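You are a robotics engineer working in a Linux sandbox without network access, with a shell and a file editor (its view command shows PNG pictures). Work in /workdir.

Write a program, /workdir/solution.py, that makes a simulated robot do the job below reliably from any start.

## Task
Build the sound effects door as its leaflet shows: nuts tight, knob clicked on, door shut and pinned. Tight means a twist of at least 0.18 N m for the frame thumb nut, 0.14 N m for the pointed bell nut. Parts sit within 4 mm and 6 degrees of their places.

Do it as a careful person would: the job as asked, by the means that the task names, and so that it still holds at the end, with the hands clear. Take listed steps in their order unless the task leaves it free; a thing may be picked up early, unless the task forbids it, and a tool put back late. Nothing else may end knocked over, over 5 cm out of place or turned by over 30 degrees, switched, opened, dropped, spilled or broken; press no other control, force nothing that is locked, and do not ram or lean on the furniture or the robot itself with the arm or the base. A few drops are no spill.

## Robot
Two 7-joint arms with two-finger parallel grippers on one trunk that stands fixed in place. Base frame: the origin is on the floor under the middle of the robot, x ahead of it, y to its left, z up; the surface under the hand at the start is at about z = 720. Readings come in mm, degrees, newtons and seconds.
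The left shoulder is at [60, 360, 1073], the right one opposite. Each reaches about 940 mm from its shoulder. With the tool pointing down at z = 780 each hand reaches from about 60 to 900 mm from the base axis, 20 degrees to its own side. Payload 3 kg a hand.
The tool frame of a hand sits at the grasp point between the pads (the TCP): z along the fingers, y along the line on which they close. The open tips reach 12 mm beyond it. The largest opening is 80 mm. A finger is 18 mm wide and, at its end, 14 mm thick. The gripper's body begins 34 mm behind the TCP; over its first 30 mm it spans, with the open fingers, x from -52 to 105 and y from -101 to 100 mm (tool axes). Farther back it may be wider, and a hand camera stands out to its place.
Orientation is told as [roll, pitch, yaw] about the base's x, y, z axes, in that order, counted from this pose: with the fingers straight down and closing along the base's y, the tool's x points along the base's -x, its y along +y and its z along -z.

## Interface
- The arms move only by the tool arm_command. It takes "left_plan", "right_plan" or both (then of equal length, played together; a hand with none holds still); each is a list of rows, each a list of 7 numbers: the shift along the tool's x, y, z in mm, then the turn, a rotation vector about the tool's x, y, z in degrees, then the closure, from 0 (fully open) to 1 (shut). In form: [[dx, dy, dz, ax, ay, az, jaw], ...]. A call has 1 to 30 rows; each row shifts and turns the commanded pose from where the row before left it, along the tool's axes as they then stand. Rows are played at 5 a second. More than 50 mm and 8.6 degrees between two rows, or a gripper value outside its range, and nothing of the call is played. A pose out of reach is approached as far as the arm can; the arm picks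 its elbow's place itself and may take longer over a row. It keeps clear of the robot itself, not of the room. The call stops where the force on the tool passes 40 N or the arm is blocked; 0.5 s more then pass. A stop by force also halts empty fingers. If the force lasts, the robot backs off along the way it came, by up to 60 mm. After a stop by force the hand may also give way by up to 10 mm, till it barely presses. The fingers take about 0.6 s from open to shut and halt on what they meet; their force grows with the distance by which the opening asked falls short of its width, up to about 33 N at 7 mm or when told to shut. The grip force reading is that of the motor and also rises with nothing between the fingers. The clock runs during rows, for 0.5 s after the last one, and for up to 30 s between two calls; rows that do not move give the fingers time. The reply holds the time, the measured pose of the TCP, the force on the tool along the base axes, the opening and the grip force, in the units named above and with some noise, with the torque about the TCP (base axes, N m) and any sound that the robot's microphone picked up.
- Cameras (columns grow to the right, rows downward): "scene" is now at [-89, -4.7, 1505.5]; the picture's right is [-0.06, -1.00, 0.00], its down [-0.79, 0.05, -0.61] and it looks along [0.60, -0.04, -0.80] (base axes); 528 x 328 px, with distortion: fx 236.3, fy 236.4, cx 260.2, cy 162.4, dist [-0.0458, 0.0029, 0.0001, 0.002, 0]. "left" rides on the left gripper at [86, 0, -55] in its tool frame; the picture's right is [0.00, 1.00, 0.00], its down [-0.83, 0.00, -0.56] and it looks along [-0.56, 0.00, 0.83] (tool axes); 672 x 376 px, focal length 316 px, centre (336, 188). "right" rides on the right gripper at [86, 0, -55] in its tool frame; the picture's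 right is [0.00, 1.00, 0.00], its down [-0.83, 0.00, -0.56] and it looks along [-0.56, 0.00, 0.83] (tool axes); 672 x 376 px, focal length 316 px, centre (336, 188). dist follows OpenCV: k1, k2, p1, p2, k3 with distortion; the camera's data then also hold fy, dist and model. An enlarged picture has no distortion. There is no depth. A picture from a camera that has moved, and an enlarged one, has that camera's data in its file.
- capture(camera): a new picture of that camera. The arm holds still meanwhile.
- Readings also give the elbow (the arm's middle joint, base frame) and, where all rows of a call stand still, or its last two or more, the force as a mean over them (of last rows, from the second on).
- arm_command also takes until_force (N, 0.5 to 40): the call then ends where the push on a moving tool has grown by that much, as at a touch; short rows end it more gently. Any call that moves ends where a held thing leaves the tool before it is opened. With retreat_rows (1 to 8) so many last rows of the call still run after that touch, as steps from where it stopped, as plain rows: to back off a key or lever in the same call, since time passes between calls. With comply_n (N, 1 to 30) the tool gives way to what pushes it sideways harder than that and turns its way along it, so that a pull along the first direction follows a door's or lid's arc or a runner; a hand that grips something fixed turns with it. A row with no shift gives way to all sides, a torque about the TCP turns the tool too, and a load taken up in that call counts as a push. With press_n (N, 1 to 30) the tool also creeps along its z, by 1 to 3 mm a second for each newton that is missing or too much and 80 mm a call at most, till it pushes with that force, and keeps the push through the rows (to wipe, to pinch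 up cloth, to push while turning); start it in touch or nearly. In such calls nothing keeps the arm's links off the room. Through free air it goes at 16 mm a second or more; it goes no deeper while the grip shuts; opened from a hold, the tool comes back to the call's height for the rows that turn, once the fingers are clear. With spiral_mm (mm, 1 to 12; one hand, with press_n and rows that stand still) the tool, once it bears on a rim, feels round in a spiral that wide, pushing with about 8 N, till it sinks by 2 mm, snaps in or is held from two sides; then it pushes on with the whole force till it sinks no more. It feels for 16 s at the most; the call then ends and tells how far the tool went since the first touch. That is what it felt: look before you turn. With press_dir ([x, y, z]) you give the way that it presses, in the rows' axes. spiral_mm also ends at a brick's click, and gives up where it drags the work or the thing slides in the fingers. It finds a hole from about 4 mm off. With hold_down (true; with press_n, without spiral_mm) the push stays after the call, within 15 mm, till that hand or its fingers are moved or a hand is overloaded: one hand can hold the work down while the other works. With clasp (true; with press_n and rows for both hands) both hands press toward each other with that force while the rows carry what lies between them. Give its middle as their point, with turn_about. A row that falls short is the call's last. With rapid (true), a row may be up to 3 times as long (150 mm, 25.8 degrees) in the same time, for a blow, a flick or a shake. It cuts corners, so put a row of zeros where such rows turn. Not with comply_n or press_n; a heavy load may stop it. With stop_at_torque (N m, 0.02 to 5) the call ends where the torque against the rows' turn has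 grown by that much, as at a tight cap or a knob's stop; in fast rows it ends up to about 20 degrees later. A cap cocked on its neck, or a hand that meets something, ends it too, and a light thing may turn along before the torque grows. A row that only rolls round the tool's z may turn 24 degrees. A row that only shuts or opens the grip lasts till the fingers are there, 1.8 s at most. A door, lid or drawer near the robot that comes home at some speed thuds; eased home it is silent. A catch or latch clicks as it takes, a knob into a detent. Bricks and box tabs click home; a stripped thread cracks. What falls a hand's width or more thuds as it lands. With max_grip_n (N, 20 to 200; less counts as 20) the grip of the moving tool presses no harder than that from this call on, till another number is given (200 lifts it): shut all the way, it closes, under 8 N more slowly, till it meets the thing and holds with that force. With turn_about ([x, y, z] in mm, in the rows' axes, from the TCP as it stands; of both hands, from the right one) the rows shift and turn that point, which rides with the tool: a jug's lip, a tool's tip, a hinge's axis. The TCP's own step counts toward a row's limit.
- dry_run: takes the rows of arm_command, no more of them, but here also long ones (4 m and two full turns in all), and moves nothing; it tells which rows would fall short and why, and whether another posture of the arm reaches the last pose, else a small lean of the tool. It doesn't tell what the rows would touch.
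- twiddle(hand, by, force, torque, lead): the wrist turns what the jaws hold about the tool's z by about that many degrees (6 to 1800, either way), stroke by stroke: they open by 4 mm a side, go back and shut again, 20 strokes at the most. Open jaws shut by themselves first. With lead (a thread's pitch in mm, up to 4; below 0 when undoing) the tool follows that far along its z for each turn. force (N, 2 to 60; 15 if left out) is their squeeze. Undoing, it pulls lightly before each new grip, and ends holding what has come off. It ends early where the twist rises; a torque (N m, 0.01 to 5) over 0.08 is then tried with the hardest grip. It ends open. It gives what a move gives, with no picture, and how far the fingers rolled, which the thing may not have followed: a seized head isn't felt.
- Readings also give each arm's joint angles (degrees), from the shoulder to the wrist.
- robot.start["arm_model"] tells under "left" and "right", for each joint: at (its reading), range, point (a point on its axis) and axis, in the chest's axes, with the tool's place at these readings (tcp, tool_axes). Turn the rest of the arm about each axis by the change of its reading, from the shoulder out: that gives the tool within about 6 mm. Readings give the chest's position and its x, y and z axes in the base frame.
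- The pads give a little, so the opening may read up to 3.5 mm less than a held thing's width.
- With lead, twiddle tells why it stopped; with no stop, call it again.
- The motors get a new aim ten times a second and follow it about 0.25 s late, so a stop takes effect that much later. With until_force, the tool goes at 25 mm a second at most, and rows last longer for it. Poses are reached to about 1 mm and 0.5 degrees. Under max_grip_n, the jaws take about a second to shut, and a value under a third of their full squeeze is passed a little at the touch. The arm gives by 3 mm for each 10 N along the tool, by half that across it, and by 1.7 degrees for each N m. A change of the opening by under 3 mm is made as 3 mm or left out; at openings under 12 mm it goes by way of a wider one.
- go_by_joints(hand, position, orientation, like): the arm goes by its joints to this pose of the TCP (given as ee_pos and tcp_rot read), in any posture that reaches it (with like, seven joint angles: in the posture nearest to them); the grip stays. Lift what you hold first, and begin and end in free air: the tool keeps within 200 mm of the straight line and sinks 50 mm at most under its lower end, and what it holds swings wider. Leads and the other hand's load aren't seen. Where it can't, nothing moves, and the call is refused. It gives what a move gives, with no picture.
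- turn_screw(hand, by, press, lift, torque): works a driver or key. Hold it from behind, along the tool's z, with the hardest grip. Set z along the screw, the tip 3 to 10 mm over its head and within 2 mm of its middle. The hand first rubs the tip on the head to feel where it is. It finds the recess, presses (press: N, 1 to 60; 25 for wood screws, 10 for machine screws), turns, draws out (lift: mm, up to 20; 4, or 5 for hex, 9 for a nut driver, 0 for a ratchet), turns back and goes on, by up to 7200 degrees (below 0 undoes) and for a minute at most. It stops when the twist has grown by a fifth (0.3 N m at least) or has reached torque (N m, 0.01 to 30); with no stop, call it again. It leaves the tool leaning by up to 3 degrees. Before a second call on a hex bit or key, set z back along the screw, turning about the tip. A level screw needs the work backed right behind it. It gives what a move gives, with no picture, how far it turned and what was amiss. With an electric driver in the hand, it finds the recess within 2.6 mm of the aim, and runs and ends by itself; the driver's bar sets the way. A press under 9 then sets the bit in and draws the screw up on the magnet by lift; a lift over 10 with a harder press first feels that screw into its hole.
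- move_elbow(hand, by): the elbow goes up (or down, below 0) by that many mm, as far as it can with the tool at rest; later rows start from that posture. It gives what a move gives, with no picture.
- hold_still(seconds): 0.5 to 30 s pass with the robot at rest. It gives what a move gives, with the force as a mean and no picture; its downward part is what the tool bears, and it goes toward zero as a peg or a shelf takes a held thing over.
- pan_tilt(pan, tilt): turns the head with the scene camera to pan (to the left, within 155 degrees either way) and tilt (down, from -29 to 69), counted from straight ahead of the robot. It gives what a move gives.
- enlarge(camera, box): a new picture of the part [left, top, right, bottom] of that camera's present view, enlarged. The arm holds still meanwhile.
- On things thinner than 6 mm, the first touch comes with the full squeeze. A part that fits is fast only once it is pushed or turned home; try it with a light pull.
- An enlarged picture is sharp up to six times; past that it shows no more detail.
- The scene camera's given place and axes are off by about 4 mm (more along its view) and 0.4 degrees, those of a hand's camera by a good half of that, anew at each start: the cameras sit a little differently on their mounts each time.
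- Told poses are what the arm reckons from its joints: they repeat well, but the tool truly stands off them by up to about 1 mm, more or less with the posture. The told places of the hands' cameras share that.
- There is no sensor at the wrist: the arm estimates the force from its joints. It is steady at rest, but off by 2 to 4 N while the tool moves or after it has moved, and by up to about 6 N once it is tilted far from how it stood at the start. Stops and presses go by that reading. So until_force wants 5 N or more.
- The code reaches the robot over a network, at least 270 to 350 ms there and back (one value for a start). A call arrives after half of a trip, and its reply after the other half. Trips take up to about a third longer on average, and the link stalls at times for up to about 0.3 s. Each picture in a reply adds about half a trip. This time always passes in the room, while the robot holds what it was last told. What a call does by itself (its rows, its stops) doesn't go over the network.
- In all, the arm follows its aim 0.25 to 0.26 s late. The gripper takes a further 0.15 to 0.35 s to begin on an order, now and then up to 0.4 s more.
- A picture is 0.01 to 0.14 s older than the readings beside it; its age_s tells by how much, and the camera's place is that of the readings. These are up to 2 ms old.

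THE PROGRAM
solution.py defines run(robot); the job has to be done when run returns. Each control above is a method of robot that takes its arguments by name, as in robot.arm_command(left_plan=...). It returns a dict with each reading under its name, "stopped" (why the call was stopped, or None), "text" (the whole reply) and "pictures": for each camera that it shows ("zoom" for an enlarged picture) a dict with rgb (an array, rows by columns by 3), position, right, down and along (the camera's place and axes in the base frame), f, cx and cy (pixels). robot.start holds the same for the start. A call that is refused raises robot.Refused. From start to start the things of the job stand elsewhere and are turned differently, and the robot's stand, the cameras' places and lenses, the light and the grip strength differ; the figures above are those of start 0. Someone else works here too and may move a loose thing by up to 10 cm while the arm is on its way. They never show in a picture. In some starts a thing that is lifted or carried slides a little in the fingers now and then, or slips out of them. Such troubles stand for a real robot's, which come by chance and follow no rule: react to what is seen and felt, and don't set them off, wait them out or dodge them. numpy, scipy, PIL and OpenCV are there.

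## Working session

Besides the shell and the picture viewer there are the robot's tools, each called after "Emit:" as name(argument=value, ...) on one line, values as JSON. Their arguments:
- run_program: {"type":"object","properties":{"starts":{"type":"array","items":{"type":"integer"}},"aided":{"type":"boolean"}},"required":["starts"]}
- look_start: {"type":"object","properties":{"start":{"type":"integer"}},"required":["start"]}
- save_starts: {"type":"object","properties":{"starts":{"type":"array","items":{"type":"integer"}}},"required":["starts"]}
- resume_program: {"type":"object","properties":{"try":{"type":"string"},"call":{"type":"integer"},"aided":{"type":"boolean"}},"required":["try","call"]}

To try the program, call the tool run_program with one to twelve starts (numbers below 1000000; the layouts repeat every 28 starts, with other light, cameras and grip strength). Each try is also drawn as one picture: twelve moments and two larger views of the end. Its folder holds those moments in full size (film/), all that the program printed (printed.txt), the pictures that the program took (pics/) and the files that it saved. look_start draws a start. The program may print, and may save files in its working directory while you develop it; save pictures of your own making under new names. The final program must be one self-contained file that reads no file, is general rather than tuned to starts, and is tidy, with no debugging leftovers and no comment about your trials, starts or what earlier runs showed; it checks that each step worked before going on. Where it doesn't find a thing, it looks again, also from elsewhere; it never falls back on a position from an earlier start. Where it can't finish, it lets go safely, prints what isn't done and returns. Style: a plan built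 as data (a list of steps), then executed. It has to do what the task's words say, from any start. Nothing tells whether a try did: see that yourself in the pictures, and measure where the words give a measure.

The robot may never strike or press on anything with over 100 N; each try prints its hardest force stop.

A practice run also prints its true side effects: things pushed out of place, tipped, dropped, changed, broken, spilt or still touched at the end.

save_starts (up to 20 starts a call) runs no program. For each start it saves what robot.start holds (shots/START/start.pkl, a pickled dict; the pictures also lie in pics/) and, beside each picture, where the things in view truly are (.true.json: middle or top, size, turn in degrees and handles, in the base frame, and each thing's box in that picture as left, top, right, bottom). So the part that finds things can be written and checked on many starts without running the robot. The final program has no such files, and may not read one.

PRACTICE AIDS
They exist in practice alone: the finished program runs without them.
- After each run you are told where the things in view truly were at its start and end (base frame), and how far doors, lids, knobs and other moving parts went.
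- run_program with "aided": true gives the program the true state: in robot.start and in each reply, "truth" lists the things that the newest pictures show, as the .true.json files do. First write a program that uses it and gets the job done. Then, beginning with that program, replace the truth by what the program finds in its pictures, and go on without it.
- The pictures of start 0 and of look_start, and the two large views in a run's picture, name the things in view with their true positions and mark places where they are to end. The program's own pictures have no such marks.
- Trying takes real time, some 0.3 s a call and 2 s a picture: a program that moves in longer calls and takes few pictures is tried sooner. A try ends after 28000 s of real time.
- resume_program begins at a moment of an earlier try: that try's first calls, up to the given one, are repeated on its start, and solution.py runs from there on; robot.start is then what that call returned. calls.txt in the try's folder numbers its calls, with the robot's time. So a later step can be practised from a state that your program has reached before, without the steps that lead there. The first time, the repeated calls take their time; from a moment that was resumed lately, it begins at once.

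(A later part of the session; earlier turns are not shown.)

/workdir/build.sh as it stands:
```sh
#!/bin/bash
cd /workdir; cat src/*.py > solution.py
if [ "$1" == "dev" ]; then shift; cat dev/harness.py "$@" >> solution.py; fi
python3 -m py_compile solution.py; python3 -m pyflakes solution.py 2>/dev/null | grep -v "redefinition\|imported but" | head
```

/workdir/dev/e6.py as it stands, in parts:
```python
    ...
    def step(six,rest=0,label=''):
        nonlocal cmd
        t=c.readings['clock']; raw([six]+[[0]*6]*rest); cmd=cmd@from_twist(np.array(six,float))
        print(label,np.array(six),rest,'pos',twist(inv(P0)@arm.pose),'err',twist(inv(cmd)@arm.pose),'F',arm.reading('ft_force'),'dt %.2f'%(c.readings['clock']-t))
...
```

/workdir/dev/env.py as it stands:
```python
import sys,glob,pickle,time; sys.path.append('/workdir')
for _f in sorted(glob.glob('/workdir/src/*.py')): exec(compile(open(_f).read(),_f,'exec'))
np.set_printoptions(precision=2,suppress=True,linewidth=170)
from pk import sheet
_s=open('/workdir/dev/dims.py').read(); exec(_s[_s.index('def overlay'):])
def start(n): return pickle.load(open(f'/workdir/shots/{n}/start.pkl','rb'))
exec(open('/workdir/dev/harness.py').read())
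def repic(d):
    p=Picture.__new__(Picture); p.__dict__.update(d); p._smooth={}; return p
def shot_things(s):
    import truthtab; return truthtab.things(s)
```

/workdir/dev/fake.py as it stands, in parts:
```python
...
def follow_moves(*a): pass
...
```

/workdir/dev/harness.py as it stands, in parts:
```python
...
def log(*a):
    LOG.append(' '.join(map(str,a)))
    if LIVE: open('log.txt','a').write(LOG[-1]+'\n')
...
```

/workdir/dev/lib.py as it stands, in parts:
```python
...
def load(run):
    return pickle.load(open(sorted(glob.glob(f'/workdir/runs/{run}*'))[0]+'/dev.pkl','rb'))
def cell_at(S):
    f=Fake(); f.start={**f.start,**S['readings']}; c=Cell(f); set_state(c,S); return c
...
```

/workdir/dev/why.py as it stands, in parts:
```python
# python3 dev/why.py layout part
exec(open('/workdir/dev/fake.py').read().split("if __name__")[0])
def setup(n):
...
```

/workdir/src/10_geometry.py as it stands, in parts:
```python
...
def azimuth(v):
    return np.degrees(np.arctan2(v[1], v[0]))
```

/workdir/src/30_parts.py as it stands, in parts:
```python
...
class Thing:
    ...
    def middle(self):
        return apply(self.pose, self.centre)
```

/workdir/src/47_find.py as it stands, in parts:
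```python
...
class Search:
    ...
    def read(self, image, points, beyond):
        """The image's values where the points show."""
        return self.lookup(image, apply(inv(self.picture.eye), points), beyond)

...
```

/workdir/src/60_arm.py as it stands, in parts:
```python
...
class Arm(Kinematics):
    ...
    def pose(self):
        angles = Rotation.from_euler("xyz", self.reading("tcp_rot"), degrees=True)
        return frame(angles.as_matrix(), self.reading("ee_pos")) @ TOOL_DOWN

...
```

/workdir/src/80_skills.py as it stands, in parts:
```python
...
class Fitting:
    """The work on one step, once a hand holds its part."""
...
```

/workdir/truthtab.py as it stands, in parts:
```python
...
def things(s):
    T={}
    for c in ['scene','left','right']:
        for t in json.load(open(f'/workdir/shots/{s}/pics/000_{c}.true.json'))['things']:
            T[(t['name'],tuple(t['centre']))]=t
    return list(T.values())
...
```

```bash
cd /workdir && cat dev/fake.py; cat dev/harness.py; cat dev/lib.py
```

```text
# python3 dev/fake.py 0 1 2 : kinematic dry run with perfect sight
exec(open('/workdir/dev/lib.py').read())
import inspect as _insp, os
def callers(): 
    f=sys._getframe(); out={}
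    while f: out.setdefault(f.f_code.co_name,f.f_locals); f=f.f_back
    return out
class Kin:
    class Refused(Exception): pass
    def __init__(s,n):
        s.start=start(n); s.n=0; s.clock=0; s.R={k:v for k,v in s.start.items() if k not in('pictures','truth')}; s.notes=[]
    def put(s,a,j):
        T=a.tool(j); s.R[a.side+'_ee_pos']=T[:3,3]; s.R[a.side+'_tcp_rot']=told_angles(T); s.R[a.side+'_joint angles']=a.to_reading(j)
    def reply(s,**k): s.n+=1; return {**s.R,'stopped':None,**k}
    def arm_command(s,**kw):
        C=callers(); out={}
        for a in s.cell.arms:
            rows=kw.get(a.side+'_plan')
            if not rows: continue
            T,j=a.pose,a.joints; js=[]
            for r in rows:
                T=T@from_twist(np.array(r[:6])); j2,ok=a.solve(T[None],j[None],10,0.03)
                if not ok[0]: j2,ok=a.solve(T[None],j2,40,0)
                j=j2[0]; js.append(j)
            if gap(a.tool(j),T)[0]>3: out['stopped']='out of reach %.0f'%gap(a.tool(j),T)[0]
            if 'travel' in C:
                cl=s.cell.room(a.other.solids(a.other.joints)).clearance(a.link_solids(np.array(js)),30).min()
                if cl<8: s.notes.append(f'links {cl:.0f}')
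            s.put(a,j); s.R[a.side+'_ee_pos']=T[:3,3]; s.R[a.side+'_tcp_rot']=told_angles(T); jaw=rows[-1][6]
            s.R[a.side+'_grip_width']=80*(1-jaw) if jaw<1 else C['close_on']['grip'].width-1 if 'close_on' in C else a.opening if a.load else 0
        if 'set_down' in C and kw.get('until_force',99)<12: out['stopped']='touch'
        if 'nudge' in C: out['heard']='snap'
        return s.reply(**out)
    def go_by_joints(s,hand,like,**k):
        a=[a for a in s.cell.arms if a.side==hand][0]; s.put(a,a.from_reading(like)); return s.reply()
    def twiddle(s,hand,**k):
        s.R[hand+'_grip_width']=34; return s.reply(stopped='torque asked for')
Arm.capture=lambda a:None
Cell.enlarge=lambda *a:[]
Cell.measure=lambda *a,**k:[]
Cell.overview=lambda c,*a:c.park()
def follow_moves(*a): pass
def inspect(c,st,p): c[st.part].pose=st.seat(c)
STORED={}
for d in sorted(glob.glob('/workdir/runs/*/dev.pkl')):
    if int(d.split('/')[-2][:3])>=25: STORED[int(d.split('start')[1].split('/')[0])%28]=d
def find_kit(c):
    c.robot.cell=c; globals()['TRIES']=2; n=c.robot.layout; hull=True
    for name,T in true_poses(shot_things(n)).items(): c[name].pose=T
    if c['pin'].pose is None: c['pin'].pose=on_table(800,330,0)@LAID_OUT['pin']
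    f=f'/workdir/dev/tables/{n}.pkl'
    if os.path.exists(f):
        S=pickle.load(open(f,'rb')); keep={k:t.pose for k,t in c.things.items()}; set_state(c,{**S,'arms':[(0.,LENS,None,None,None)]*2})
        for k,t in c.things.items():
            t.rest=LAID_OUT[t.kind]; t.fitted_by=None
            if keep[k] is not None: t.pose=keep[k]
    else: hull_bare(c)
    if JIT:
        rng=np.random.default_rng(JIT+n)
        for t in c.known():
            if t.name not in('door','door rest'): t.pose=on_table(*(t.spot()[:2,3]+rng.normal(0,1.5,2)),azimuth(t.spot()[:3,0])+rng.normal(0,.5))@t.rest
    c.park()
JIT=int(os.environ.get('JIT',0))
_fetch=fetch
_choose=choose_ajar
def choose_ajar(c):
    _choose(c)
    if c.ajar>2: c.robot.notes.append(f'MO ajar {c.ajar}')
_watch=watch_posts
def watch_posts(c,st,s):
    r=_watch(c,st,s)
    if os.environ.get('ALL'): c.robot.notes.append(f'w{s.arm.side[0]}{len(r[0])} {r[1]:.1f}')
    return r
def fetch(c,part,way): c.robot.notes.append(('' if 'move_to_better_spot' not in callers() else 'MOVE ')+f'{part.name[:5]} {wtxt(way)}'); return _fetch(c,part,way)
def dry(n):
    r=Kin(n); r.layout=n; t=time.process_time(); g=globals(); g['print']=lambda *a:r.notes.append('!! '+' '.join(map(str,a)).replace('Trouble with the step ','')) if 'is built' not in a[0] else 0
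    try: real_run(r)
    except Exception: r.notes.append(traceback.format_exc(-2)[-600:].join(('Tr ','')))
    del g['print']; print(n,' | '.join(x for x in r.notes if os.environ.get('ALL') or x[:2] in('!!','Tr','MO') or '>' in x or x.startswith('links')),'%.0fs'%(time.process_time()-t),flush=True); return r
if __name__=='__main__':
    for n in map(int,sys.argv[1:]): dry(n)


# ======== development harness
import resource, pickle, time, zlib, base64, os, traceback, builtins
np.set_printoptions(precision=2,suppress=True,linewidth=170)
RESUME=None
LOG=[]; HEAD=[]
def log(*a):
    LOG.append(' '.join(map(str,a)))
    if LIVE: open('log.txt','a').write(LOG[-1]+'\n')
LIVE=[]
def head(*a): log(*a); HEAD.append(' '.join(map(str,a)))
class Logged:
    def __init__(s,robot,n=0):
        s._r=robot; s.start=robot.start; s.Refused=robot.Refused; s.log=[]; s.n=n; s.truth={}; s.clock=0; s.note(robot.start)
    def note(s,r):
        s.clock=r.get('clock',s.clock)
        if r.get('truth'): s.last_truth=r['truth']
        for t in r.get('truth') or []:
            k=t['name']
            if k=='frame thumb nut':
                s.nuts=[q for q in getattr(s,'nuts',[]) if np.linalg.norm(np.subtract(q['centre'],t['centre']))>20]+[t]
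            s.truth[k]=t
    def __getattr__(s,n):
        if n in('nuts','last_truth'): raise AttributeError(n)
        def f(**kw):
            s.n+=1
            try: r=getattr(s._r,n)(**kw)
            except s._r.Refused as e:
                head(f'  [{s.n}] REFUSED {n}: {e}'); raise
            s.log.append((s.n,n,kw,{k:v for k,v in r.items() if k not in('pictures',)})); s.note(r)
            extra=[l for l in r.get('text','').split('\n') if not l.startswith(('left_','right_','clock','chest','head pan','stops so far','left joints allow','right joints allow'))]
            if n not in('capture','enlarge') and (extra or r.get('stopped') or 'until_force' in kw):
                h='left' if 'left_plan' in kw or kw.get('hand')=='left' else 'right'
                if extra or r.get('stopped') or np.linalg.norm(r[h+'_ft_force'])>5: log(f'  [{s.n}] {n} {h} F={r[h+"_ft_force"]} z={r[h+"_ee_pos"][2]} w={r[h+"_grip_width"]} stopped={(r.get("stopped") or "").replace("the force on the tool changed by as much as until_force asks","TOUCH")[:110]}',*[e for e in extra if str(r.get('stopped')) not in e])
            return r
        return f
TRUE={'door plinth':'plinth','hinge post':'hinge post','latch post':'latch post','small door':'door','lintel':'lintel','bell dome':'dome','locking pin':'pin','china door knob':'knob','frame thumb nut':'nut','pointed bell nut':'bell nut','slotted door rest':'door rest','door leaflet':'leaflet','pin block':'pin block'}
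def true_poses(things):
    out={}
    for t in things:
        n=TRUE.get(t['name'])
        if n is None: continue
        x,y,z=t['centre']; T=shift(x,y,720)@turn(Z,t['yaw'])
        if n=='nut': n='second nut' if 'first nut' in out else 'first nut'
        if n=='door': T=T@shift(-2.2,11,0)
        if n=='pin': T=T@turn(Z,90)
        out[n]=T@LAID_OUT['thumb nut' if n.endswith('t nut') or n.endswith('d nut') else n]
    return out
def hull_bare(cell):
    from scipy.spatial import Delaunay
    D=Delaunay(np.vstack([t.points()[::10,:2] for t in cell.known()]))
    cell.table=Table.__new__(Table); cell.table.clutter=np.zeros((0,3)); cell.table.margin=lambda p:np.where(D.find_simplex(p[...,:2])>=0,100,0)
def wtxt(w): return '>'.join(f'{s.arm.side[0]}{s.grip.tilt:.0f}'+(f'@{s.grip.tool[2,3]:.0f}' if s.grip.tool[2,3]>40 or s.grip.tool[2,3]<0 else '') for s in (w.stands if w.meetings else w.stands[:1]))+f' {w.cost:.1f}'
THING_KEYS=('shape','skin','symmetries','fitted_by','body')
def get_state(c):
    return dict(things={n:({k:v for k,v in t.__dict__.items() if k not in THING_KEYS},t.fitted_by and PLAN.index(t.fitted_by)) for n,t in c.things.items()},
                arms=[(a.jaw,a.lens,a.load and a.load.name,a.in_hand,a.grip and a.grip.tool) for a in c.arms],
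                readings={k:v for k,v in c.readings.items() if k not in('pictures','truth','text')},n=c.robot.n,
                table=c.table and (c.table.clutter,c.table.margins),
                extra={k:v for k,v in c.__dict__.items() if k not in('robot','readings','arms','things','table','done')},ndone=len(c.done))
def set_state(c,S):
    for n,(d,k) in S['things'].items(): c[n].__dict__.update(d); c[n].fitted_by=None if k is None else PLAN[k]
    for a,(j,l,n,h,g) in zip(c.arms,S['arms']):
        a.jaw,a.lens,a.load,a.in_hand=j,l,n and c[n],h
        if n: a.grip=min(grips_for(c[n].kind),key=lambda q:np.abs(q.tool-g).sum())
    if S['table']:
        t=c.table=Table.__new__(Table); t.clutter,t.margins=S['table']
        x,y=np.indices(t.CELLS)*t.CELL+t.CORNER[:,None,None]; t.grid=np.dstack([x,y,0*x+TABLE_Z])
    c.__dict__.update(S.get('extra',{})); c.done=PLAN[:S.get('ndone',0)]
def pack(p):
    d={k:v for k,v in p.__dict__.items() if k not in('_smooth','rgb') and not k.startswith('_')}; d['jpg']=cv2.imencode('.jpg',np.uint8(p.rgb),[1,97,cv2.IMWRITE_JPEG_SAMPLING_FACTOR,cv2.IMWRITE_JPEG_SAMPLING_FACTOR_444])[1]; return d
def unpack(d):
    p=Picture.__new__(Picture); p.__dict__.update(d); p.rgb=cv2.imdecode(d['jpg'],1); p._smooth={}; return p
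def fmt(d): return '['+' '.join('%.1f'%x for x in d)+']'
EXAMS=[]; MEAS=[]; STATES={}; FINDS=[]; CELL=[]
def wrap(owner,name):
    def deco(f):
        old=owner[name] if isinstance(owner,dict) else getattr(owner,name)
        new=lambda *a,**k:f(old,*a,**k)
        owner.__setitem__(name,new) if isinstance(owner,dict) else setattr(owner,name,new)
    return deco
def truth_of(c,name):
    k={v:k for k,v in TRUE.items()}.get(name)
    ts=[c.robot.truth[k]] if k in c.robot.truth else getattr(c.robot,'nuts',[])[-2:] if not k else []
    return ' '.join(f"{t['centre']} yaw {t['yaw']} tilt {t.get('tilt')}" for t in ts)
def instrument():
    g=globals(); last={}; packed={}
    @wrap(Cell,'attempt')
    def _(old,c,*a,**k):
        r=old(c,*a,**k); last['all'].append(r[1]); return r
    @wrap(Cell,'measure')
    def _(old,c,pictures,things,*a,**k):
        S=get_state(c); before=[t.pose for t in things]; hb=[c.holder(t) and c.holder(t).in_hand for t in things]; last['all']=[]
        r=old(c,pictures,things,*a,**k); sh=max(last['all'],key=sum)
        MEAS.append(dict(state=S,after=get_state(c),pictures=[pack(p) for p in pictures],things=[t.name for t in things],shares=sh))
        msg=[]
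        for t,b,h,s in zip(things,before,hb,sh):
            d=twist(c.holder(t).in_hand@inv(h)) if h is not None else twist(inv(b)@t.pose)
            if t is things[0] or s<.7 or np.abs(d).max()>1.5 and t.name in('plinth','door'):
                msg.append(f'{t.name}{"*" if h is not None else ""} {s:.2f}'+(' '+fmt(d) if np.abs(d).max()>.95 else ''))
        log(f'  [{c.robot.n}] m{len(MEAS)-1} {pictures[0].camera[0]}{len(pictures)}',' | '.join(msg),'UNSEEN' if r else '')
        return r
    @wrap(g,'sightings')
    def _(old,c,search,t,rests,middle,radius,lean=0):
        S=get_state(c); r=old(c,search,t,rests,middle,radius,lean); p=search.picture
        if not hasattr(p,'_packed'): p._packed=pack(p)
        FINDS.append(dict(state=S,pic=p._packed,lens=p.lens,thing=t.name,rests=rests,middle=middle,radius=radius,lean=lean,found=r[:4],truth=getattr(c.robot,'last_truth',None)))
        o=[s for s,P,_ in r if P is not None and r[0][1] is not None and (gap(P,r[0][1])[0]>10 or t.kind in('plinth','door','pin') and angle_between(P[:3,0]+P[:3,2],r[0][1][:3,0]+r[0][1][:3,2])>20)]
        if radius!=130 or r[0][1] is not None and np.linalg.norm(apply(r[0][1],t.centre)-t.middle())>8: log(f'  [{c.robot.n}] f{len(FINDS)-1} {p.camera} {t.name} {r[0][0]:.2f}/{max(o,default=0):.2f}',r[0][1] is not None and fmt(apply(r[0][1],t.skin).mean(axis=0)),truth_of(c,t.name))
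        return r
    @wrap(g,'fetch')
    def _(old,c,part,way): log(f'  fetch {part.name} {wtxt(way)}'); return old(c,part,way)
    @wrap(Arm,'travel')
    def _(old,a,goal,*x,**k):
        old(a,goal,*x,**k); cl=a.cell.room().clearance(a.link_solids(a.joints),60)[0]
        if cl<25: log('  links clear',cl.round(),'dev',(a.joints-goal).round())
    @wrap(Fitting,'enter')
    def _(old,f,*a):
        r=old(f,*a); log('  height %.1f'%f.height()); return r
    @wrap(g,'persist')
    def _(old,c,action,st):
        label=action.__name__.split('_')[0]+' '+st.part
        if RESUME and label in RESUME_DONE and action is not bring_within_reach: return
        if RESUME and action is bring_within_reach and 'fit '+st.part in RESUME_DONE: return
        mark(c,label); first=[RESUME and RESUME_STATE.pop('recover',0)]
        def act(c,st):
            if first.pop() if first else 0: raise Trouble('resumed')
            return action(c,st)
        old(c,act,st); DONE.append(label)
        if action is fit_part: log('  seat error',fmt(twist(inv(st.seat(c))@c[st.part].pose)),truth_of(c,st.part))
    @wrap(g,'recover')
    def _(old,c,*a,**k):
        mark(c,f'recover {c.robot.n}'); return old(c,*a,**k)
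    @wrap(g,'find_kit')
    def _(old,c):
        CELL.append(c)
        if RESUME: set_state(c,RESUME_STATE); c.done=[]; g['choose_ajar']=lambda c:0; return
        old(c); log('lenses',*[fmt(twist(inv(LENS)@a.lens)) for a in c.arms],fmt(twist(c.scene_lens)),'clutter',len(c.table.clutter))
    @wrap(g,'weigh')
    def _(old,c,t,pose,rest,pictures,searches):
        r=old(c,t,pose,rest,pictures,searches); last.setdefault('cases',[]).append(r); last['pics']=pictures; return r
    @wrap(g,'examine')
    def _(old,c,t,pose):
        last['cases']=[]; last['pics']=[]; S=get_state(c); t0=time.process_time(); r=old(c,t,pose); cs=best_first(last['cases'])
        EXAMS.append(dict(state=S,after=get_state(c),thing=t.name,pose=pose,pictures=[pack(p) for p in last['pics']],cases=cs,truth=getattr(c.robot,'last_truth',None)))
        desc=lambda q:f"{q[0]:.2f} {'free' if q[2] is None else 'rest'} {fmt(apply(q[1],t.centre))} up {q[1][2,:3].round(2)}"
        rival=[q for q in cs if abs(q[1][2,2]-cs[0][1][2,2])>.3 or t.kind not in ROUND+('lintel',) and gap(q[1],cs[0][1])[1]>15]
        log(f'  [{c.robot.n}] x{len(EXAMS)-1} EXAMINE {t.name}',*map(desc,cs[:1]),'| rival',*map(desc,rival[:1]),'| true',truth_of(c,t.name),'%.0fs'%(time.process_time()-t0)); return r
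    g['print']=lambda *a:head(f'[{CELL[0].robot.n}]',*a)
DONE=[]; HOOKS=[]
def mark(c,label):
    STATES[label]={**get_state(c),'done':list(DONE)}
    if not label.startswith('bring'): log(f'== {label} call {c.robot.n} t={c.robot.clock:.0f} cpu={time.process_time():.0f} mem={resource.getrusage(0).ru_maxrss//1000}')
real_run=run
def run(robot):
    global RESUME_STATE,RESUME_DONE
    LIVE.append(1); instrument(); r=Logged(robot); [h(robot) for h in HOOKS]
    if RESUME:
        S=RESUME_STATE=pickle.loads(zlib.decompress(base64.b64decode(RESUME))); RESUME_DONE=S['done']; DONE.extend(S['done']); r.n=S['n']
        r.start={**S['readings'],**robot.start,'arm_model':S['readings']['arm_model'],'pictures':{'scene':S['scene']}}
    try: real_run(r)
    except Exception: head(traceback.format_exc(-3))
    finally:
        if CELL: mark(CELL[0],'end')
        sc=dict(r.start['pictures']['scene']); sc['rgb']=np.zeros_like(sc['rgb'])
        pickle.dump(dict(meas=MEAS,states=STATES,log=r.log,finds=FINDS,exams=EXAMS,scene=sc),open('dev.pkl','wb'))
        open('log.txt','w').write('\n'.join(LOG)+'\n'); builtins.print('\n'.join(h[:150] for h in HEAD[-6:]))
exec(open('/workdir/dev/env.py').read())
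class Fake:
    def __init__(s): s.start=start(0); s.n=0
def load(run):
    return pickle.load(open(sorted(glob.glob(f'/workdir/runs/{run}*'))[0]+'/dev.pkl','rb'))
def cell_at(S):
    f=Fake(); f.start={**f.start,**S['readings']}; c=Cell(f); set_state(c,S); return c
def pics_of(m):
    P=[unpack(d) for d in m['pictures']]
    for a in P:
        for b in P:
            if np.allclose(a.stance,b.stance): a.stance=b.stance
    return P
def draw(im,p,c,names,col):
    solids=[s for t in c.known() for s in t.solids()]+p.blockers
    for n in names:
        t=c[n]
        if t.pose is None: continue
        pts,_,w=t.shape.contour(apply(inv(t.pose),p.eye[:3,3])); pts=apply(t.pose,pts)
        pts=pts[~hidden(pts,p.eye[:3,3],solids)]
        for u,v in p.project(pts)[::2]:
            if 0<=u<im.shape[1]-1 and 0<=v<im.shape[0]-1: im[int(round(v)),int(round(u))]=col
def show(D,ids,out='v/a.png',cols=2,scale=1,only=None):
    I={}
    for i in ids:
        m=D['meas'][i]; a,b=cell_at(m['state']),cell_at(m['after'])
        for k,d in enumerate(m['pictures']):
            if only and k not in only: continue
            p=unpack(d); im=p.rgb.copy(); draw(im,p,a,m['things'],(255,0,0)); draw(im,p,b,m['things'],(0,255,0)); I[f'm{i}.{k} {p.camera}']=dict(rgb=im)
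    sheet(I,list(I),out,cols,True,scale)
def plot(c,extra=(),out='v/a.png',marks=()):
    sets=[(c.room().points[:-1],(0,0,0))]+[(skin(every(a.solids(j)),14),col) for a,j,col in extra]+list(marks)
    im=np.full((520,1200,3),255,np.uint8); k=.42
    if c.table and hasattr(c.table,'margins'): sets.append((c.table.grid[np.abs(c.table.margins-60)<3],(0,200,200)))
    for P,col in sets:
        for u,v in((330-k*P[:,1],510-k*P[:,0]),(700+k*P[:,0],510-k*(P[:,2]-600))):
            ok=(u>0)&(u<1199)&(v>0)&(v<519); im[v[ok].astype(int),u[ok].astype(int)]=col
    cv2.imwrite(out,im)
B,G,Rd=(255,0,0),(0,160,0),(0,0,255)
def refind(D,i):
    f=D['finds'][i]; c=cell_at(f['state']); p=unpack(f['pic']); p.lens=f['lens']; p.eye=p.stance@p.lens; S=Search(p,c.table)
    return c,S,f,sightings(c,S,c[f['thing']],f['rests'],f['middle'],f['radius'],f.get('lean',0))
```

```bash
cd /workdir && ./build.sh && (OMP_NUM_THREADS=1 timeout 560 python3 dev/fake.py 1 > /tmp/f1.txt 2>&1 & OMP_NUM_THREADS=1 timeout 560 python3 dev/fake.py 0 16 > /tmp/f0.txt 2>&1; wait; cat /tmp/f0.txt /tmp/f1.txt)
```

```text
0 MOVE knob r0 0.2 | !! 'stand the hinge post in its socket': the hinge post does not go in. | Tr Traceback (most recent call last):
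  File "/workdir/src/95_run.py", line 39, in recover
    follow_moves(cell, Search(overview, cell.table))
                       ~~~~~~^^^^^^^^^^^^^^^^^^^^^^
  File "/workdir/src/47_find.py", line 35, in __init__
    self.middle = picture.eye[:3, 3] + picture.eye[:3, 2] * (TABLE_Z - picture.eye[2, 3]) / picture.eye[2, 2]
                  ^^^^^^^^^^^
AttributeError: 'NoneType' object has no attribute 'eye'
 37s
16 MOVE knob l25 0.5 | MOVE pin l90 0.5 | hinge l90@75>r45@153 1.3 | !! 'stand the hinge post in its socket': the hinge post does not go in. | Tr Traceback (most recent call last):
  File "/workdir/src/95_run.py", line 39, in recover
    follow_moves(cell, Search(overview, cell.table))
                       ~~~~~~^^^^^^^^^^^^^^^^^^^^^^
  File "/workdir/src/47_find.py", line 35, in __init__
    self.middle = picture.eye[:3, 3] + picture.eye[:3, 2] * (TABLE_Z - picture.eye[2, 3]) / picture.eye[2, 2]
                  ^^^^^^^^^^^
AttributeError: 'NoneType' object has no attribute 'eye'
 70s
1 MO ajar 105 | MOVE knob l45 4.0 | MOVE secon l14 0.9 | MOVE dome l25 1.2 | hinge l90@151>r120@-19>l45@153 2.7 | !! 'stand the hinge post in its socket': the hinge post does not go in. | Tr Traceback (most recent call last):
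  File "/workdir/src/95_run.py", line 39, in recover
    follow_moves(cell, Search(overview, cell.table))
                       ~~~~~~^^^^^^^^^^^^^^^^^^^^^^
  File "/workdir/src/47_find.py", line 35, in __init__
    self.middle = picture.eye[:3, 3] + picture.eye[:3, 2] * (TABLE_Z - picture.eye[2, 3]) / picture.eye[2, 2]
                  ^^^^^^^^^^^
AttributeError: 'NoneType' object has no attribute 'eye'
 185s
```

```bash
cd /workdir && python3 - <<'E'
import glob,re,collections,numpy as np
H=collections.defaultdict(list)
for f in sorted(glob.glob('runs/03*/log.txt')):
    lab=None
    for l in open(f):
        m=re.match(r'== (fit .*?) call',l)
        if m: lab=m.group(1)
        m=re.match(r'  height (\S+)',l)
        if m: H[lab].append((float(m.group(1)),f.split('/')[1]))
for k,v in H.items():
    v.sort(); print(k,len(v),'low',v[:3],'med',v[len(v)//2][0],'high',v[-3:])
E
cat >> dev/fake_patch.txt <<'E'
E
rm dev/fake_patch.txt
python3 - <<'E'
s=open('/workdir/dev/fake.py').read()
s=s.replace("def follow_moves(*a): pass","def follow_moves(*a): pass\nSearch=lambda *a:None\n_enter=Fitting.enter\nFitting.enter=lambda f,d,force:_enter(f,6 if f.step.torque else max(d,0),force)")
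open('/workdir/dev/fake.py','w').write(s)
E
```

```text
fit hinge post 41 low [(-0.3, '033_start87'), (-0.2, '030_start15'), (-0.2, '032_start64')] med 0.2 high [(0.7, '033_start94'), (9.2, '034_start70'), (9.3, '034_start80')]
fit latch post 39 low [(-0.2, '031_start25'), (-0.1, '030_start22'), (0.0, '031_start12')] med 0.3 high [(9.5, '033_start91'), (27.8, '034_start78'), (28.5, '033_start93')]
fit door 39 low [(-2.0, '034_start57'), (-0.3, '030_start19'), (-0.3, '031_start12')] med 0.1 high [(0.5, '031_start15'), (0.5, '031_start25'), (0.8, '033_start97')]
fit knob 38 low [(1.1, '032_start64'), (1.4, '033_start91'), (1.5, '030_start17')] med 2.1 high [(3.2, '031_start1'), (3.6, '033_start95'), (6.9, '033_start89')]
fit pin 36 low [(18.8, '033_start97'), (18.9, '031_start26'), (19.0, '033_start93')] med 19.7 high [(20.4, '031_start25'), (20.4, '034_start121'), (26.6, '030_start12')]
fit lintel 35 low [(-3.4, '031_start15'), (-1.5, '031_start15'), (-0.3, '033_start88')] med 0.3 high [(0.8, '034_start121'), (0.8, '034_start79'), (0.9, '034_start76')]
fit first nut 34 low [(1.5, '034_start78'), (5.5, '031_start12'), (5.6, '034_start68')] med 6.1 high [(6.8, '031_start19'), (6.9, '034_start73'), (7.3, '033_start86')]
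fit second nut 31 low [(1.8, '034_start80'), (1.9, '031_start15'), (5.7, '031_start27')] med 6.2 high [(6.8, '034_start70'), (7.2, '031_start21'), (8.5, '031_start12')]
fit dome 31 low [(-0.9, '031_start25'), (-0.5, '034_start76'), (-0.4, '034_start73')] med 0.1 high [(0.3, '034_start121'), (0.4, '034_start123'), (0.5, '033_start93')]
fit bell nut 29 low [(5.2, '034_start123'), (5.4, '031_start27'), (5.5, '034_start74')] med 6.0 high [(6.6, '031_start15'), (6.6, '031_start26'), (6.6, '033_start84')]
```

```bash
cd /workdir && (OMP_NUM_THREADS=1 timeout 570 python3 dev/fake.py 1 > /tmp/f1.txt 2>&1 & OMP_NUM_THREADS=1 timeout 570 python3 dev/fake.py 0 16 21 > /tmp/f0.txt 2>&1; wait; cat /tmp/f0.txt /tmp/f1.txt)
```

```text
0 MOVE knob r0 0.2 | latch l90@45>r45@153 1.3 70s
16 MOVE knob l25 0.5 | MOVE pin l90 0.5 | hinge l90@75>r45@153 1.3 | latch r90@-17>l45@153 1.6 | pin r90>l10@45 2.1 87s
21 hinge l90@75>r45@153 1.4 61s
1 MO ajar 105 | MOVE knob l45 4.0 | MOVE secon l14 0.9 | MOVE dome l25 1.2 | hinge l90@151>r120@-19>l45@153 2.7 | latch r90@45>l45@153 1.5 | pin r65>l20@45 2.9 216s
```

```bash
cd /workdir && cat > /tmp/s68.py <<'E'
exec(open('/workdir/dev/lib.py').read())
D=load('034_start68'); print([k for k in D['states'] if not k.startswith('bring')])
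c=cell_at(D['states']['end'])
for t in c.things.values(): print(t.name, None if t.pose is None else t.middle().round(), None if t.pose is None else t.pose[2,:3].round(2), bool(t.fitted_by))
print(azimuth(c['plinth'].pose[:3,0]))
E
python3 /tmp/s68.py; tail -40 runs/034_start68/log.txt | cut -c1-190
```

```text
['fit hinge post', 'recover 109', 'fit latch post', 'fit door', 'fit knob', 'shut door', 'fit pin', 'fit lintel', 'fit first nut', 'fit second nut', 'recover 457', 'recover 503', 'recover 515', 'recover 525', 'recover 535', 'recover 545', 'recover 555', 'end']
plinth [738.  28. 741.] [-0. -0.  1.] False
hinge post [797.  66. 834.] [0. 0. 1.] True
latch post [700. -29. 838.] [-0.  0.  1.] True
door [744.  25. 842.] [-0. -0.  1.] True
lintel [750.  16. 939.] [0. 0. 1.] True
bell nut [658. 113. 731.] [-0. -0.  1.] False
dome [515.  75. 730.] [-0. -0.  1.] False
knob [704.  20. 822.] [ 0.94 -0.34 -0.  ] True
pin [682.  -9. 866.] [-0.02 -0.03  1.  ] True
door rest [ 698. -217.  729.] [-0.  0.  1.] False
pin block [895.  10. 735.] [ 0. -0.  1.] False
leaflet [1023. -188.  846.] [0. 0. 1.] False
first nut [800.  64. 951.] [-0. -0.  1.] True
second nut [842. 109. 726.] [-0. -0.  1.] False
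-136.62350503648415
  fetch second nut l0 0.7
  [450] m52 l2 second nut 0.95 
  [456] m53 l2 second nut* 0.78 
  [457] arm_command left F=[0.3, -0.4, 0.0] z=876.4 w=0.0 stopped=stopped in row 7 (left hand): the held thing left the tool; the commanded pose is now the measured one heard: thud
[457] Trouble with the step 'tighten a thumb nut on the latch post': the left arm was stopped: stopped in row 7 (left hand): the held thing left the tool; the commanded pose is now the measu
== recover 457 call 457 t=1382 cpu=668 mem=237
  [469] m54 s1 plinth 1.00 [0.4 -1.6 -0.3 0.0 0.0 -0.0] 
  [479] f49 scene second nut 0.39/0.38 [514.6 167.5 727.1] [810.0, 140.0, 735.0] yaw 157.0 tilt 17 [800.0, 65.0, 950.0] yaw -39.0 tilt 0
  [482] f50 left second nut 0.61/0.40 [465.2 146.9 737.8] [810.0, 140.0, 735.0] yaw 157.0 tilt 17 [800.0, 65.0, 950.0] yaw -39.0 tilt 0
  [485] f51 left second nut 0.65/0.64 [455.7 131.1 728.3] [810.0, 140.0, 735.0] yaw 157.0 tilt 17 [800.0, 65.0, 950.0] yaw -39.0 tilt 0
  [486] x1 EXAMINE second nut 0.48 rest [466.6 145.4 733.5] up [ 1. -0. -0.] | rival 0.44 rest [462.0 130.8 727.2] up [-0.  0. -1.] | true [810.0, 140.0, 735.0] yaw 157.0 tilt 17 [800.0, 65.
  [488] f52 left second nut 0.54/0.52 [749.2 384.2 731.6] [810.0, 140.0, 735.0] yaw 157.0 tilt 17 [800.0, 65.0, 950.0] yaw -39.0 tilt 0
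  [491] f53 left second nut 0.55/0.38 [734.9 430.7 736.8] [810.0, 140.0, 735.0] yaw 157.0 tilt 17 [800.0, 65.0, 950.0] yaw -39.0 tilt 0
  [492] x2 EXAMINE second nut 0.28 rest [754.0 401.8 727.2] up [-0. -0. -1.] | rival 0.25 rest [751.2 398.8 727.8] up [-0.  0.  1.] | true [810.0, 140.0, 735.0] yaw 157.0 tilt 17 [800.0, 65.
  [494] f54 left second nut 0.79/0.76 [834.0 113.4 758.5] [810.0, 140.0, 735.0] yaw 157.0 tilt 17 [800.0, 65.0, 950.0] yaw -39.0 tilt 0
  [496] f55 left second nut 0.95/0.88 [843.0 108.2 727.8] [810.0, 140.0, 735.0] yaw 157.0 tilt 17 [800.0, 65.0, 950.0] yaw -39.0 tilt 0
  [502] f56 left second nut 0.97/0.84 [844.2 108.7 728.2] [810.0, 140.0, 735.0] yaw 157.0 tilt 17 [800.0, 65.0, 950.0] yaw -39.0 tilt 0
  [503] x3 EXAMINE second nut 0.88 rest [841.9 108.7 726.5] up [-0. -0.  1.] | rival 0.84 rest [843.2 108.0 727.2] up [-0. -0. -1.] | true [810.0, 140.0, 735.0] yaw 157.0 tilt 17 [800.0, 65.
[503] Trouble with the step 'tighten a thumb nut on the latch post': no hand reaches the second nut.
== recover 503 call 503 t=1479 cpu=704 mem=268
  [515] m55 s1 plinth 1.00 
[515] Trouble with the step 'tighten a thumb nut on the latch post': no hand reaches the second nut.
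== recover 515 call 515 t=1495 cpu=709 mem=279
  [525] m56 s1 plinth 1.00 
[525] Trouble with the step 'tighten a thumb nut on the latch post': no hand reaches the second nut.
== recover 525 call 525 t=1505 cpu=713 mem=279
  [535] m57 s1 plinth 1.00 
[535] Trouble with the step 'tighten a thumb nut on the latch post': no hand reaches the second nut.
== recover 535 call 535 t=1515 cpu=717 mem=285
  [545] m58 s1 plinth 1.00 
[545] Trouble with the step 'tighten a thumb nut on the latch post': no hand reaches the second nut.
== recover 545 call 545 t=1524 cpu=722 mem=287
  [555] m59 s1 plinth 1.00 
[555] Trouble with the step 'tighten a thumb nut on the latch post': no hand reaches the second nut.
== recover 555 call 555 t=1534 cpu=726 mem=292
  [565] m60 s1 plinth 1.00 
[565] Trouble with the step 'tighten a thumb nut on the latch post': no hand reaches the second nut.
[565] Stopping: the step 'tighten a thumb nut on the latch post' is given up.
[565] Not done: tighten a thumb nut on the latch post; put the dome on; tighten the bell nut.
== end call 565 t=1543 cpu=730 mem=292
```

```bash
cd /workdir && cat src/55_grips.py; sed -n 1,200p src/50_kinematics.py
```

```text
# ---------------------------------------------------------------- ways to hold a part

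NUT_LEAN = 6


class Grip:
    """A pose of the tool in a part's frame, with the openings on the part and clear of it."""

    def __init__(self, tool, width, cost):
        self.tool, self.width, self.opening, self.cost = tool, width, width + 9, cost
        self.tilt = angle_between(tool[:3, 2], -Z)
        self.fits = True    # whether the part may be fitted in this grip


def holds(point, closing, width, tilts, cost=0.0, untilted=-Z):
    """Pads round a point and closing along a line, with the tool tilted about that line (0 is from the top)."""
    found = []
    for tilt, side in itertools.product(tilts, (1, -1)):
        along, across = apply(turn(closing, tilt), untilted), side * closing
        pads = frame(np.array([np.cross(across, along), across, along]).T, point)
        found.append(Grip(pads @ shift(0, 0, -PAD_MIDDLE), width, cost))
    return found


def tip_drop(tilt):
    """How far the fingertips' lowest corner lies under the middle of the pads."""
    return 8.5 * abs(np.cos(np.radians(tilt))) + 8.75 * abs(np.sin(np.radians(tilt)))


def upright_holds(width, tips, tilts=(0, 14, 25, 35, 45, 53)):
    """Holds on a round part that keep the fingertips so high over its foot; the last ones reach a little farther."""
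    cases = [(0, tilt, tilt / 200) for tilt in tilts] + [(6.5, 45, 1.2)]
    return [grip for back, tilt, cost in cases
            for grip in holds((back, 0, tips + tip_drop(tilt)), Y, width, [tilt], cost)]


def nut_holds(width, tips):
    """A nut can still be turned by a tool that leans a little, if no upright one reaches it."""
    return upright_holds(width, tips) + holds((0, 0, tips + tip_drop(NUT_LEAN)), Y, width, [NUT_LEAN], 2.5)


def post_holds(x, y, width, middle):
    return (holds((x, y, 151), X, width, range(-120, 121, 15))
            + holds((x, y, middle), X, width, (70, 90, 110), 0.1)
            + holds((0, -1, -17), X, 20, (90, 105, 120, 135), 0.4))


def pin_holds():
    found = holds((0, 0, 42), Y, 13.7, (0, 10, 20), 0.1)
    for tilt in (40, 50, 65, 90, 115, 130):
        found += holds((tip_drop(90 - tilt) - 4.8, 0, 35), Y, 13.7, [tilt])
    for tilt in (65, 90, 115):
        found += holds((tip_drop(90 - tilt) - 4.8, 0, 14), Y, 5.9, [tilt], 0.3)
    for tilt in (0, 20, -20, 40, -40):
        found += holds((tip_drop(tilt) - 4.8, 0, PIN_LENGTH / 2), Z, PIN_LENGTH, [tilt], 0.8, -X)
    return found


HOLDS = {
    "hinge post": post_holds(0, -1, 28, 75),
    "latch post": post_holds(-4.55, 1, 37, 45),
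    "door": holds((0, 0, 146), Y, 12, (0, 15, 30, -15, -30)),
    "lintel": [grip for x in (36, -36, 52, -52, 87, -87) for tilt in (0, 20, -20)
               for grip in holds((x, 0, 3 + tip_drop(tilt)), Y, 28, [tilt], abs(x) / 300 + abs(tilt) / 200)],
    "thumb nut": nut_holds(25.5, 3.5),
    "bell nut": nut_holds(21.5, 3.0),
    "dome": upright_holds(50, 2.0),
    "knob": upright_holds(27, 9.0),
    "pin": pin_holds(),
}
SWING_HOLDS = [grip for x, z in ((0, 158), (25, 158), (0, 150))     # high ones keep the palm over the posts' studs
               for grip in holds((x, 0, z), Y, 12, (0, 15, 30, -15, -30))]


PINCHES = {  # where else a part can be pinched: the point, the line of closing and the width
    "hinge post": [((0, 0, z), line, width) for z in (151, 75) for line, width in ((Y, 28), (unit(X - Y), 38.6))],
    "latch post": [(point, line, width) for z in (151, 45)
                   for point, line, width in (((-4.55, 1, z), X, 37), ((0, 0, z), Y, 28))],
    "door": [(KNUCKLE + (-1.5, 0, 5.5 + low), Z, 11) for low in (0, HINGE_SPACING)] + [(HASP_EYE - 3.5 * Z, Z, 7)],
    "lintel": [((x, 0, 9), line, width) for x in (36, -36, 87, -87) for line, width in ((Y, 28), (Z, LINTEL_HEIGHT))],
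    "thumb nut": [((0, 0, 9.6), Y, 25.5), ((0, 0, 7.5), Z, 15)],
    "bell nut": [((0, 0, 8), Y, 21.5), ((0, 0, 11.75), Z, 23.5)],
    "dome": [((0, 0, 4), Y, 50)],
    "knob": [((0, 0, 18), Y, 27), ((0, 0, 13.25), Z, 26.5)],
    "pin": [((0, 0, 33), Y, 13.7)],
}


def fallen_holds(kind):
    """Holds from above for each way in which a part can come to lie, with the fingertips clear of the table."""
    found = []
    for rest, (point, line, width) in itertools.product(RESTS[kind], PINCHES[kind]):
        slope = abs(rest[2, :3] @ line)
        if slope < 0.4 and rest is not LAID_OUT[kind]:
            up = unit(np.cross(np.cross(line, rest[2, :3]), line))
            depth = apply(rest, point)[2] - 2.5 - slope * (width / 2 + 19)
            for tilt in (0, 22, -22, 45, -45):
                pads = point + max(tip_drop(tilt) - depth, -2) * up
                found += holds(pads, line, width, [tilt], 1 + abs(tilt) / 200, -up)
    if kind == "door":
        found += holds((0, 0, 11), Y, 12, (180, 150, 210), 1) + holds((-42, 0, 70), Y, 12, (-90, -120, -60), 1)
    for grip in found:
        grip.fits = False
    return found


def hands_of(grips, spin=np.eye(4), back=0.0, closed=False):
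    tools = spin @ np.array([grip.tool for grip in grips]) @ shift(0, 0, -back)
    return hand_solids(tools, [grip.width if closed else grip.opening for grip in grips])


@functools.cache
def grips_for(kind):
    """All grips on a kind of part in which only the pads touch it."""
    grips = HOLDS[kind] + fallen_holds(kind)
    clear = Room(skin(SHAPES[kind].solids, 2.5)).clearance(hands_of(grips), table=False)
    return [grip for grip, room in zip(grips, clear) if room > 2.5]


@functools.cache
def partners(kind, first):
    """The grips in which a second hand can take a part from the first, with the part's spin between them."""
    stages = (40, False), (0, False), (0, True)
    room = Room(skin([solid for stage in stages for solid in single(hands_of([first], np.eye(4), *stage))], 4.0))
    found = {}
    for spin in [turn(Z, angle) for angle in ((180, 90, 0) if kind in ROUND else (0,))]:
        clear = np.array([room.clearance(hands_of(grips_for(kind), spin, *stage), 8, False) for stage in stages]).T
        found |= {grip: spin for grip, free in zip(grips_for(kind), clear) if np.all(free > (4, 3.5, 1.9))}
    return found


# ---------------------------------------------------------------- the arms' build

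LINKS = [turn(X, tilt) @ shift(out, 0, up) for out, up, tilt in (
    (0, 0, 0), (0, 0, -90), (0, 316, 90), (82.5, 0, 90), (-82.5, 384, -90), (0, 0, 90), (88, 0, 90))]
FLANGE_TO_TOOL = shift(0, 0, 207) @ turn(Z, 180)
EASY_POSTURE = np.array([0.0, 0, 0, -110, 0, 130, 0])
LENS = shift(85.63, 0, -54.55) @ turn(Y, -34.1) @ turn(Z, 90)
HAND_VIEW = np.array([1.0, 0.56])
PAD_MIDDLE = 3.5
MOST_STRAIN = 4.0
BERTH = 15.0


def slab(low, high, at=np.eye(4)):
    return Shape().box(low, high, at=at, edges=False).solids[0]


def rod(a, b, radius):
    a, b = np.array(a, float), np.array(b, float)
    return shift((a + b) / 2) @ align(Z, b - a), np.array([radius, radius, np.linalg.norm(b - a) / 2]), True


def arm_solids(mirror):
    """The solids of the right arm, or of its mirror image, each with the link that carries it."""
    return [
        (2, rod((0, 0, -316), (0, 0, 0), 65)),
        (3, rod((0, 0, -80), (0, 0, 80), 70)),
        (4, rod((0, 0, -384), (0, 0, -200), 60)),
        (4, slab((-52, -69, -230), (52, 69, 0), shift(0, 59 * mirror, 0))),
        (4, rod((0, -10 * mirror, 0), (0, 128 * mirror, 0), 53)),
        (5, rod((0, 0, -48 * mirror), (0, 0, 20 * mirror), 50)),
        (5, slab((0, -48, -42), (88, 50, 42))),
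        (6, rod((0, 0, -85), (0, 0, 30), 46)),
    ]


PALM_SOLIDS = [
    slab((-21, -103, -100), (21, 103, -34)),
    slab((-32, -32, -102), (32, 32, -85)),
    slab((-53, -18, -82), (-28, 18, -44)),
    slab((-14, -16, -15), (14, 16, 15), shift(94, 0, -66) @ turn(Y, -34)),
    rod((30, 0, -92), (90, 0, -66), 8),
    slab((-32, -92, -152), (32, 92, -100)),
    rod((0, 0, -200), (0, 0, -108), 46),
]
FINGER_SOLIDS = [
    slab((-8.8, 0, -5.5), (8.8, 14.5, 12)),
    slab((-9.6, 8, -16), (9.6, 21, -5.5)),
    slab((-10.5, 13, -34), (10.5, 26, -16)),
]
FINGER_EDGES = [
    ((-8.75, 1.5, -5.65), (-8.75, 7, -5.65)), ((8.75, 1.5, -5.55), (8.75, 8, -5.55)),
    ((8.75, 9.8, -5), (8.75, 9.8, 9)), ((8.75, 14.7, -5), (8.75, 14.6, 9)), ((6.5, 2, 11.6), (6.5, 13, 11.6)),
    ((8.75, 16.05, -6), (10.5, 24.35, -21)), ((-8.75, 7.95, -6), (-10.5, 17.1, -21)),
]


def open_fingers():
    """The edges of the wide open fingers that the hand's own camera sees."""
    shape, facing = Shape(), unit(X - Z)
    for ends, side in itertools.product(FINGER_EDGES, (1, -1)):
        shape.line(*(np.add(ends, 40 * Y) * (1, side, 1)), facing, facing)
    return shape


def hand_solids(tools, openings):
    """The solids of a hand, each with its poses for many tool poses."""
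    spread = np.tile(np.eye(4), (len(tools), 1, 1))
    spread[:, 1, 3] = np.divide(openings, 2)
    fingers = [tools @ side @ spread for side in (np.eye(4), turn(Z, 180))]
    return carry(tools, PALM_SOLIDS) + [solid for finger in fingers for solid in carry(finger, FINGER_SOLIDS)]


@functools.cache
def shut_fingers():
    """Points on the shut fingers, in the tool's frame."""
    return skin(single(hand_solids(np.eye(4)[None], 0))[len(PALM_SOLIDS):], 3.0)


def carry(poses, solids):
    return [(poses @ at, half, is_round) for at, half, is_round in solids]


def single(solids):
    """Solids that were given with many poses, in the first of these."""
    return [(poses[0], half, is_round) for poses, half, is_round in solids]


def every(solids):
    return [(pose, half, is_round) for poses, half, is_round in solids for pose in poses]


class Kinematics:
    """One arm's joints. Angles are counted alike for both arms, whose readings mirror each other."""

    def __init__(self, side, start):
        model = start["arm_model"][side]
        mirror = 1 if side == "right" else -1
        self.signs, self.zeros = np.array([mirror, 1, mirror, -1, mirror, -1, mirror]), 180.0 * np.eye(7)[5]
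        self.links = arm_solids(mirror)
        self.shoulder = np.add(start["chest position"], model["point"][0])
        self.low, self.high = np.sort(self.from_reading(np.array(model["range"]).T), axis=0)

    def from_reading(self, angles):
        return self.signs * np.asarray(angles) + self.zeros

    def to_reading(self, joints):
        return (joints - self.zeros) * self.signs

    def frames(self, joints):
        """The poses of the seven links and of the tool, for many postures at once."""
        angles = np.radians(joints)
        spins = np.zeros(angles.shape + (4, 4)) + np.eye(4)
        spins[..., 0, 0] = spins[..., 1, 1] = np.cos(angles)
        spins[..., 1, 0], spins[..., 0, 1] = np.sin(angles), -np.sin(angles)
        poses = [shift(self.shoulder)]
        for i, link in enumerate(LINKS):
            poses.append(poses[-1] @ link @ spins[..., i, :, :])
        return np.stack(poses[1:] + [poses[-1] @ FLANGE_TO_TOOL], axis=-3)

    def tool(self, joints):
        return self.frames(joints)[..., 7, :, :]

    def link_solids(self, joints):
        frames = self.frames(np.atleast_2d(joints))
        return [(frames[:, link] @ at, half, is_round) for link, (at, half, is_round) in self.links]

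    def solve(self, goals, joints, rounds=12, ease=0.0):
        """Postures near the given ones that reach the goals, and which of them do."""
        joints = np.array(joints, float)
        for done in range(rounds + 1):
            frames = self.frames(joints)
            tool, axes = frames[:, 7], frames[:, :7, :3, 2]
            spin = Rotation.from_matrix(goals[:, :3, :3] @ tool[:, :3, :3].transpose(0, 2, 1))
            miss = np.c_[(goals[:, :3, 3] - tool[:, :3, 3]) / 300, spin.as_rotvec()]
            if done == rounds:
                return joints, np.linalg.norm(miss, axis=1) < 0.003
            slopes = np.concatenate([np.cross(axes, tool[:, None, :3, 3] - frames[:, :7, :3, 3]) / 300, axes], axis=2)
            inverse = slopes @ np.linalg.inv(slopes.transpose(0, 2, 1) @ slopes + 5e-4 * np.eye(6))
            wish = np.radians(self.relief(joints)) * ease * (done < rounds - 6)
            step = wish + (inverse @ (miss - dot(slopes.transpose(0, 2, 1), wish[:, None]))[..., None])[..., 0]
            step *= np.minimum(1, 0.4 / np.maximum(np.abs(step).max(axis=1, keepdims=True), 1e-9))
            joints = np.clip(joints + np.degrees(step), self.low + 2, self.high - 2)

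    def relief(self, joints):
        """The change of each joint that would ease the posture."""
        pushed = np.maximum(self.low + 30 - joints, 0) - np.maximum(joints - self.high + 30, 0)
        return (EASY_POSTURE - joints) * np.array([0.2, 0.1, 0.6, 0, 0.25, 0, 0]) + pushed

    def strain(self, joints):
        """Near 0 for an easy posture; above 1 close to a joint's end or to full stretch."""
        room = np.minimum(joints - self.low, self.high - joints)
        room[..., 3] = np.minimum(room[..., 3], -joints[..., 3] - 27)
        cramped = (np.maximum(30 - room, 0) / 20) ** 3
        twisted = (joints - EASY_POSTURE) / np.array([200, 200, 100, 1e4, 220, 300, 500])
        return cramped.sum(axis=-1) + (twisted ** 2).sum(axis=-1)

    def postures(self, goals):
        """For each goal a few postures that reach it, with their strains (infinite for a miss)."""
        spins = (-150, -50, 50, 150)
        seeds = np.tile(EASY_POSTURE, (len(goals), len(spins), 1))
        seeds[..., 0] = azimuth((goals[:, :3, 3] - 200 * goals[:, :3, 2] - self.shoulder).T)[:, None]
        seeds[..., 6] = np.clip(spins, self.low[6] + 10, self.high[6] - 10)
        joints, reached = self.solve(np.repeat(goals, len(spins), axis=0), seeds.reshape(-1, 7), 36, 0.5)
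        strain = np.where(reached, self.strain(joints), np.inf)
        return joints.reshape(seeds.shape), strain.reshape(seeds.shape[:2])


def height_over_table(solids):
    """The height of the lowest point of solids, each given with many poses, for each of these poses."""
    heights = []
    for poses, half, is_round in solids:
        up = np.abs(poses[:, 2, :3])
        below = np.hypot(up[:, 0], up[:, 1]) * half[0] + up[:, 2] * half[2] if is_round else up @ half
        heights.append(poses[:, 2, 3] - below - TABLE_Z)
    return np.min(heights, axis=0)


class Room:
    """What an arm must keep clear of: the table and points on all things."""

    def __init__(self, points):
        self.points, self.tree = points, cKDTree(points)

    def clearance(self, solids, enough=30.0, table=True):
        """The least distance from solids, each given with many poses, for each of these poses."""
        least = np.minimum(height_over_table(solids) if table else np.inf, np.full(len(solids[0][0]), float(enough)))
        for poses, half, is_round in solids:
            span = np.linalg.norm(half[1:] if is_round else half)
            nearest = self.tree.query(poses[:, :3, 3], distance_upper_bound=span + enough)[0]
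            for i in np.flatnonzero((nearest - span < least) & (least > -5)):
                near = self.points[self.tree.query_ball_point(poses[i, :3, 3], span + max(least[i], 0) + 1e-3)]
                local = (near - poses[i, :3, 3]) @ poses[i, :3, :3]
                least[i] = distance_to(local, half, is_round).min(initial=least[i])
        return least
```

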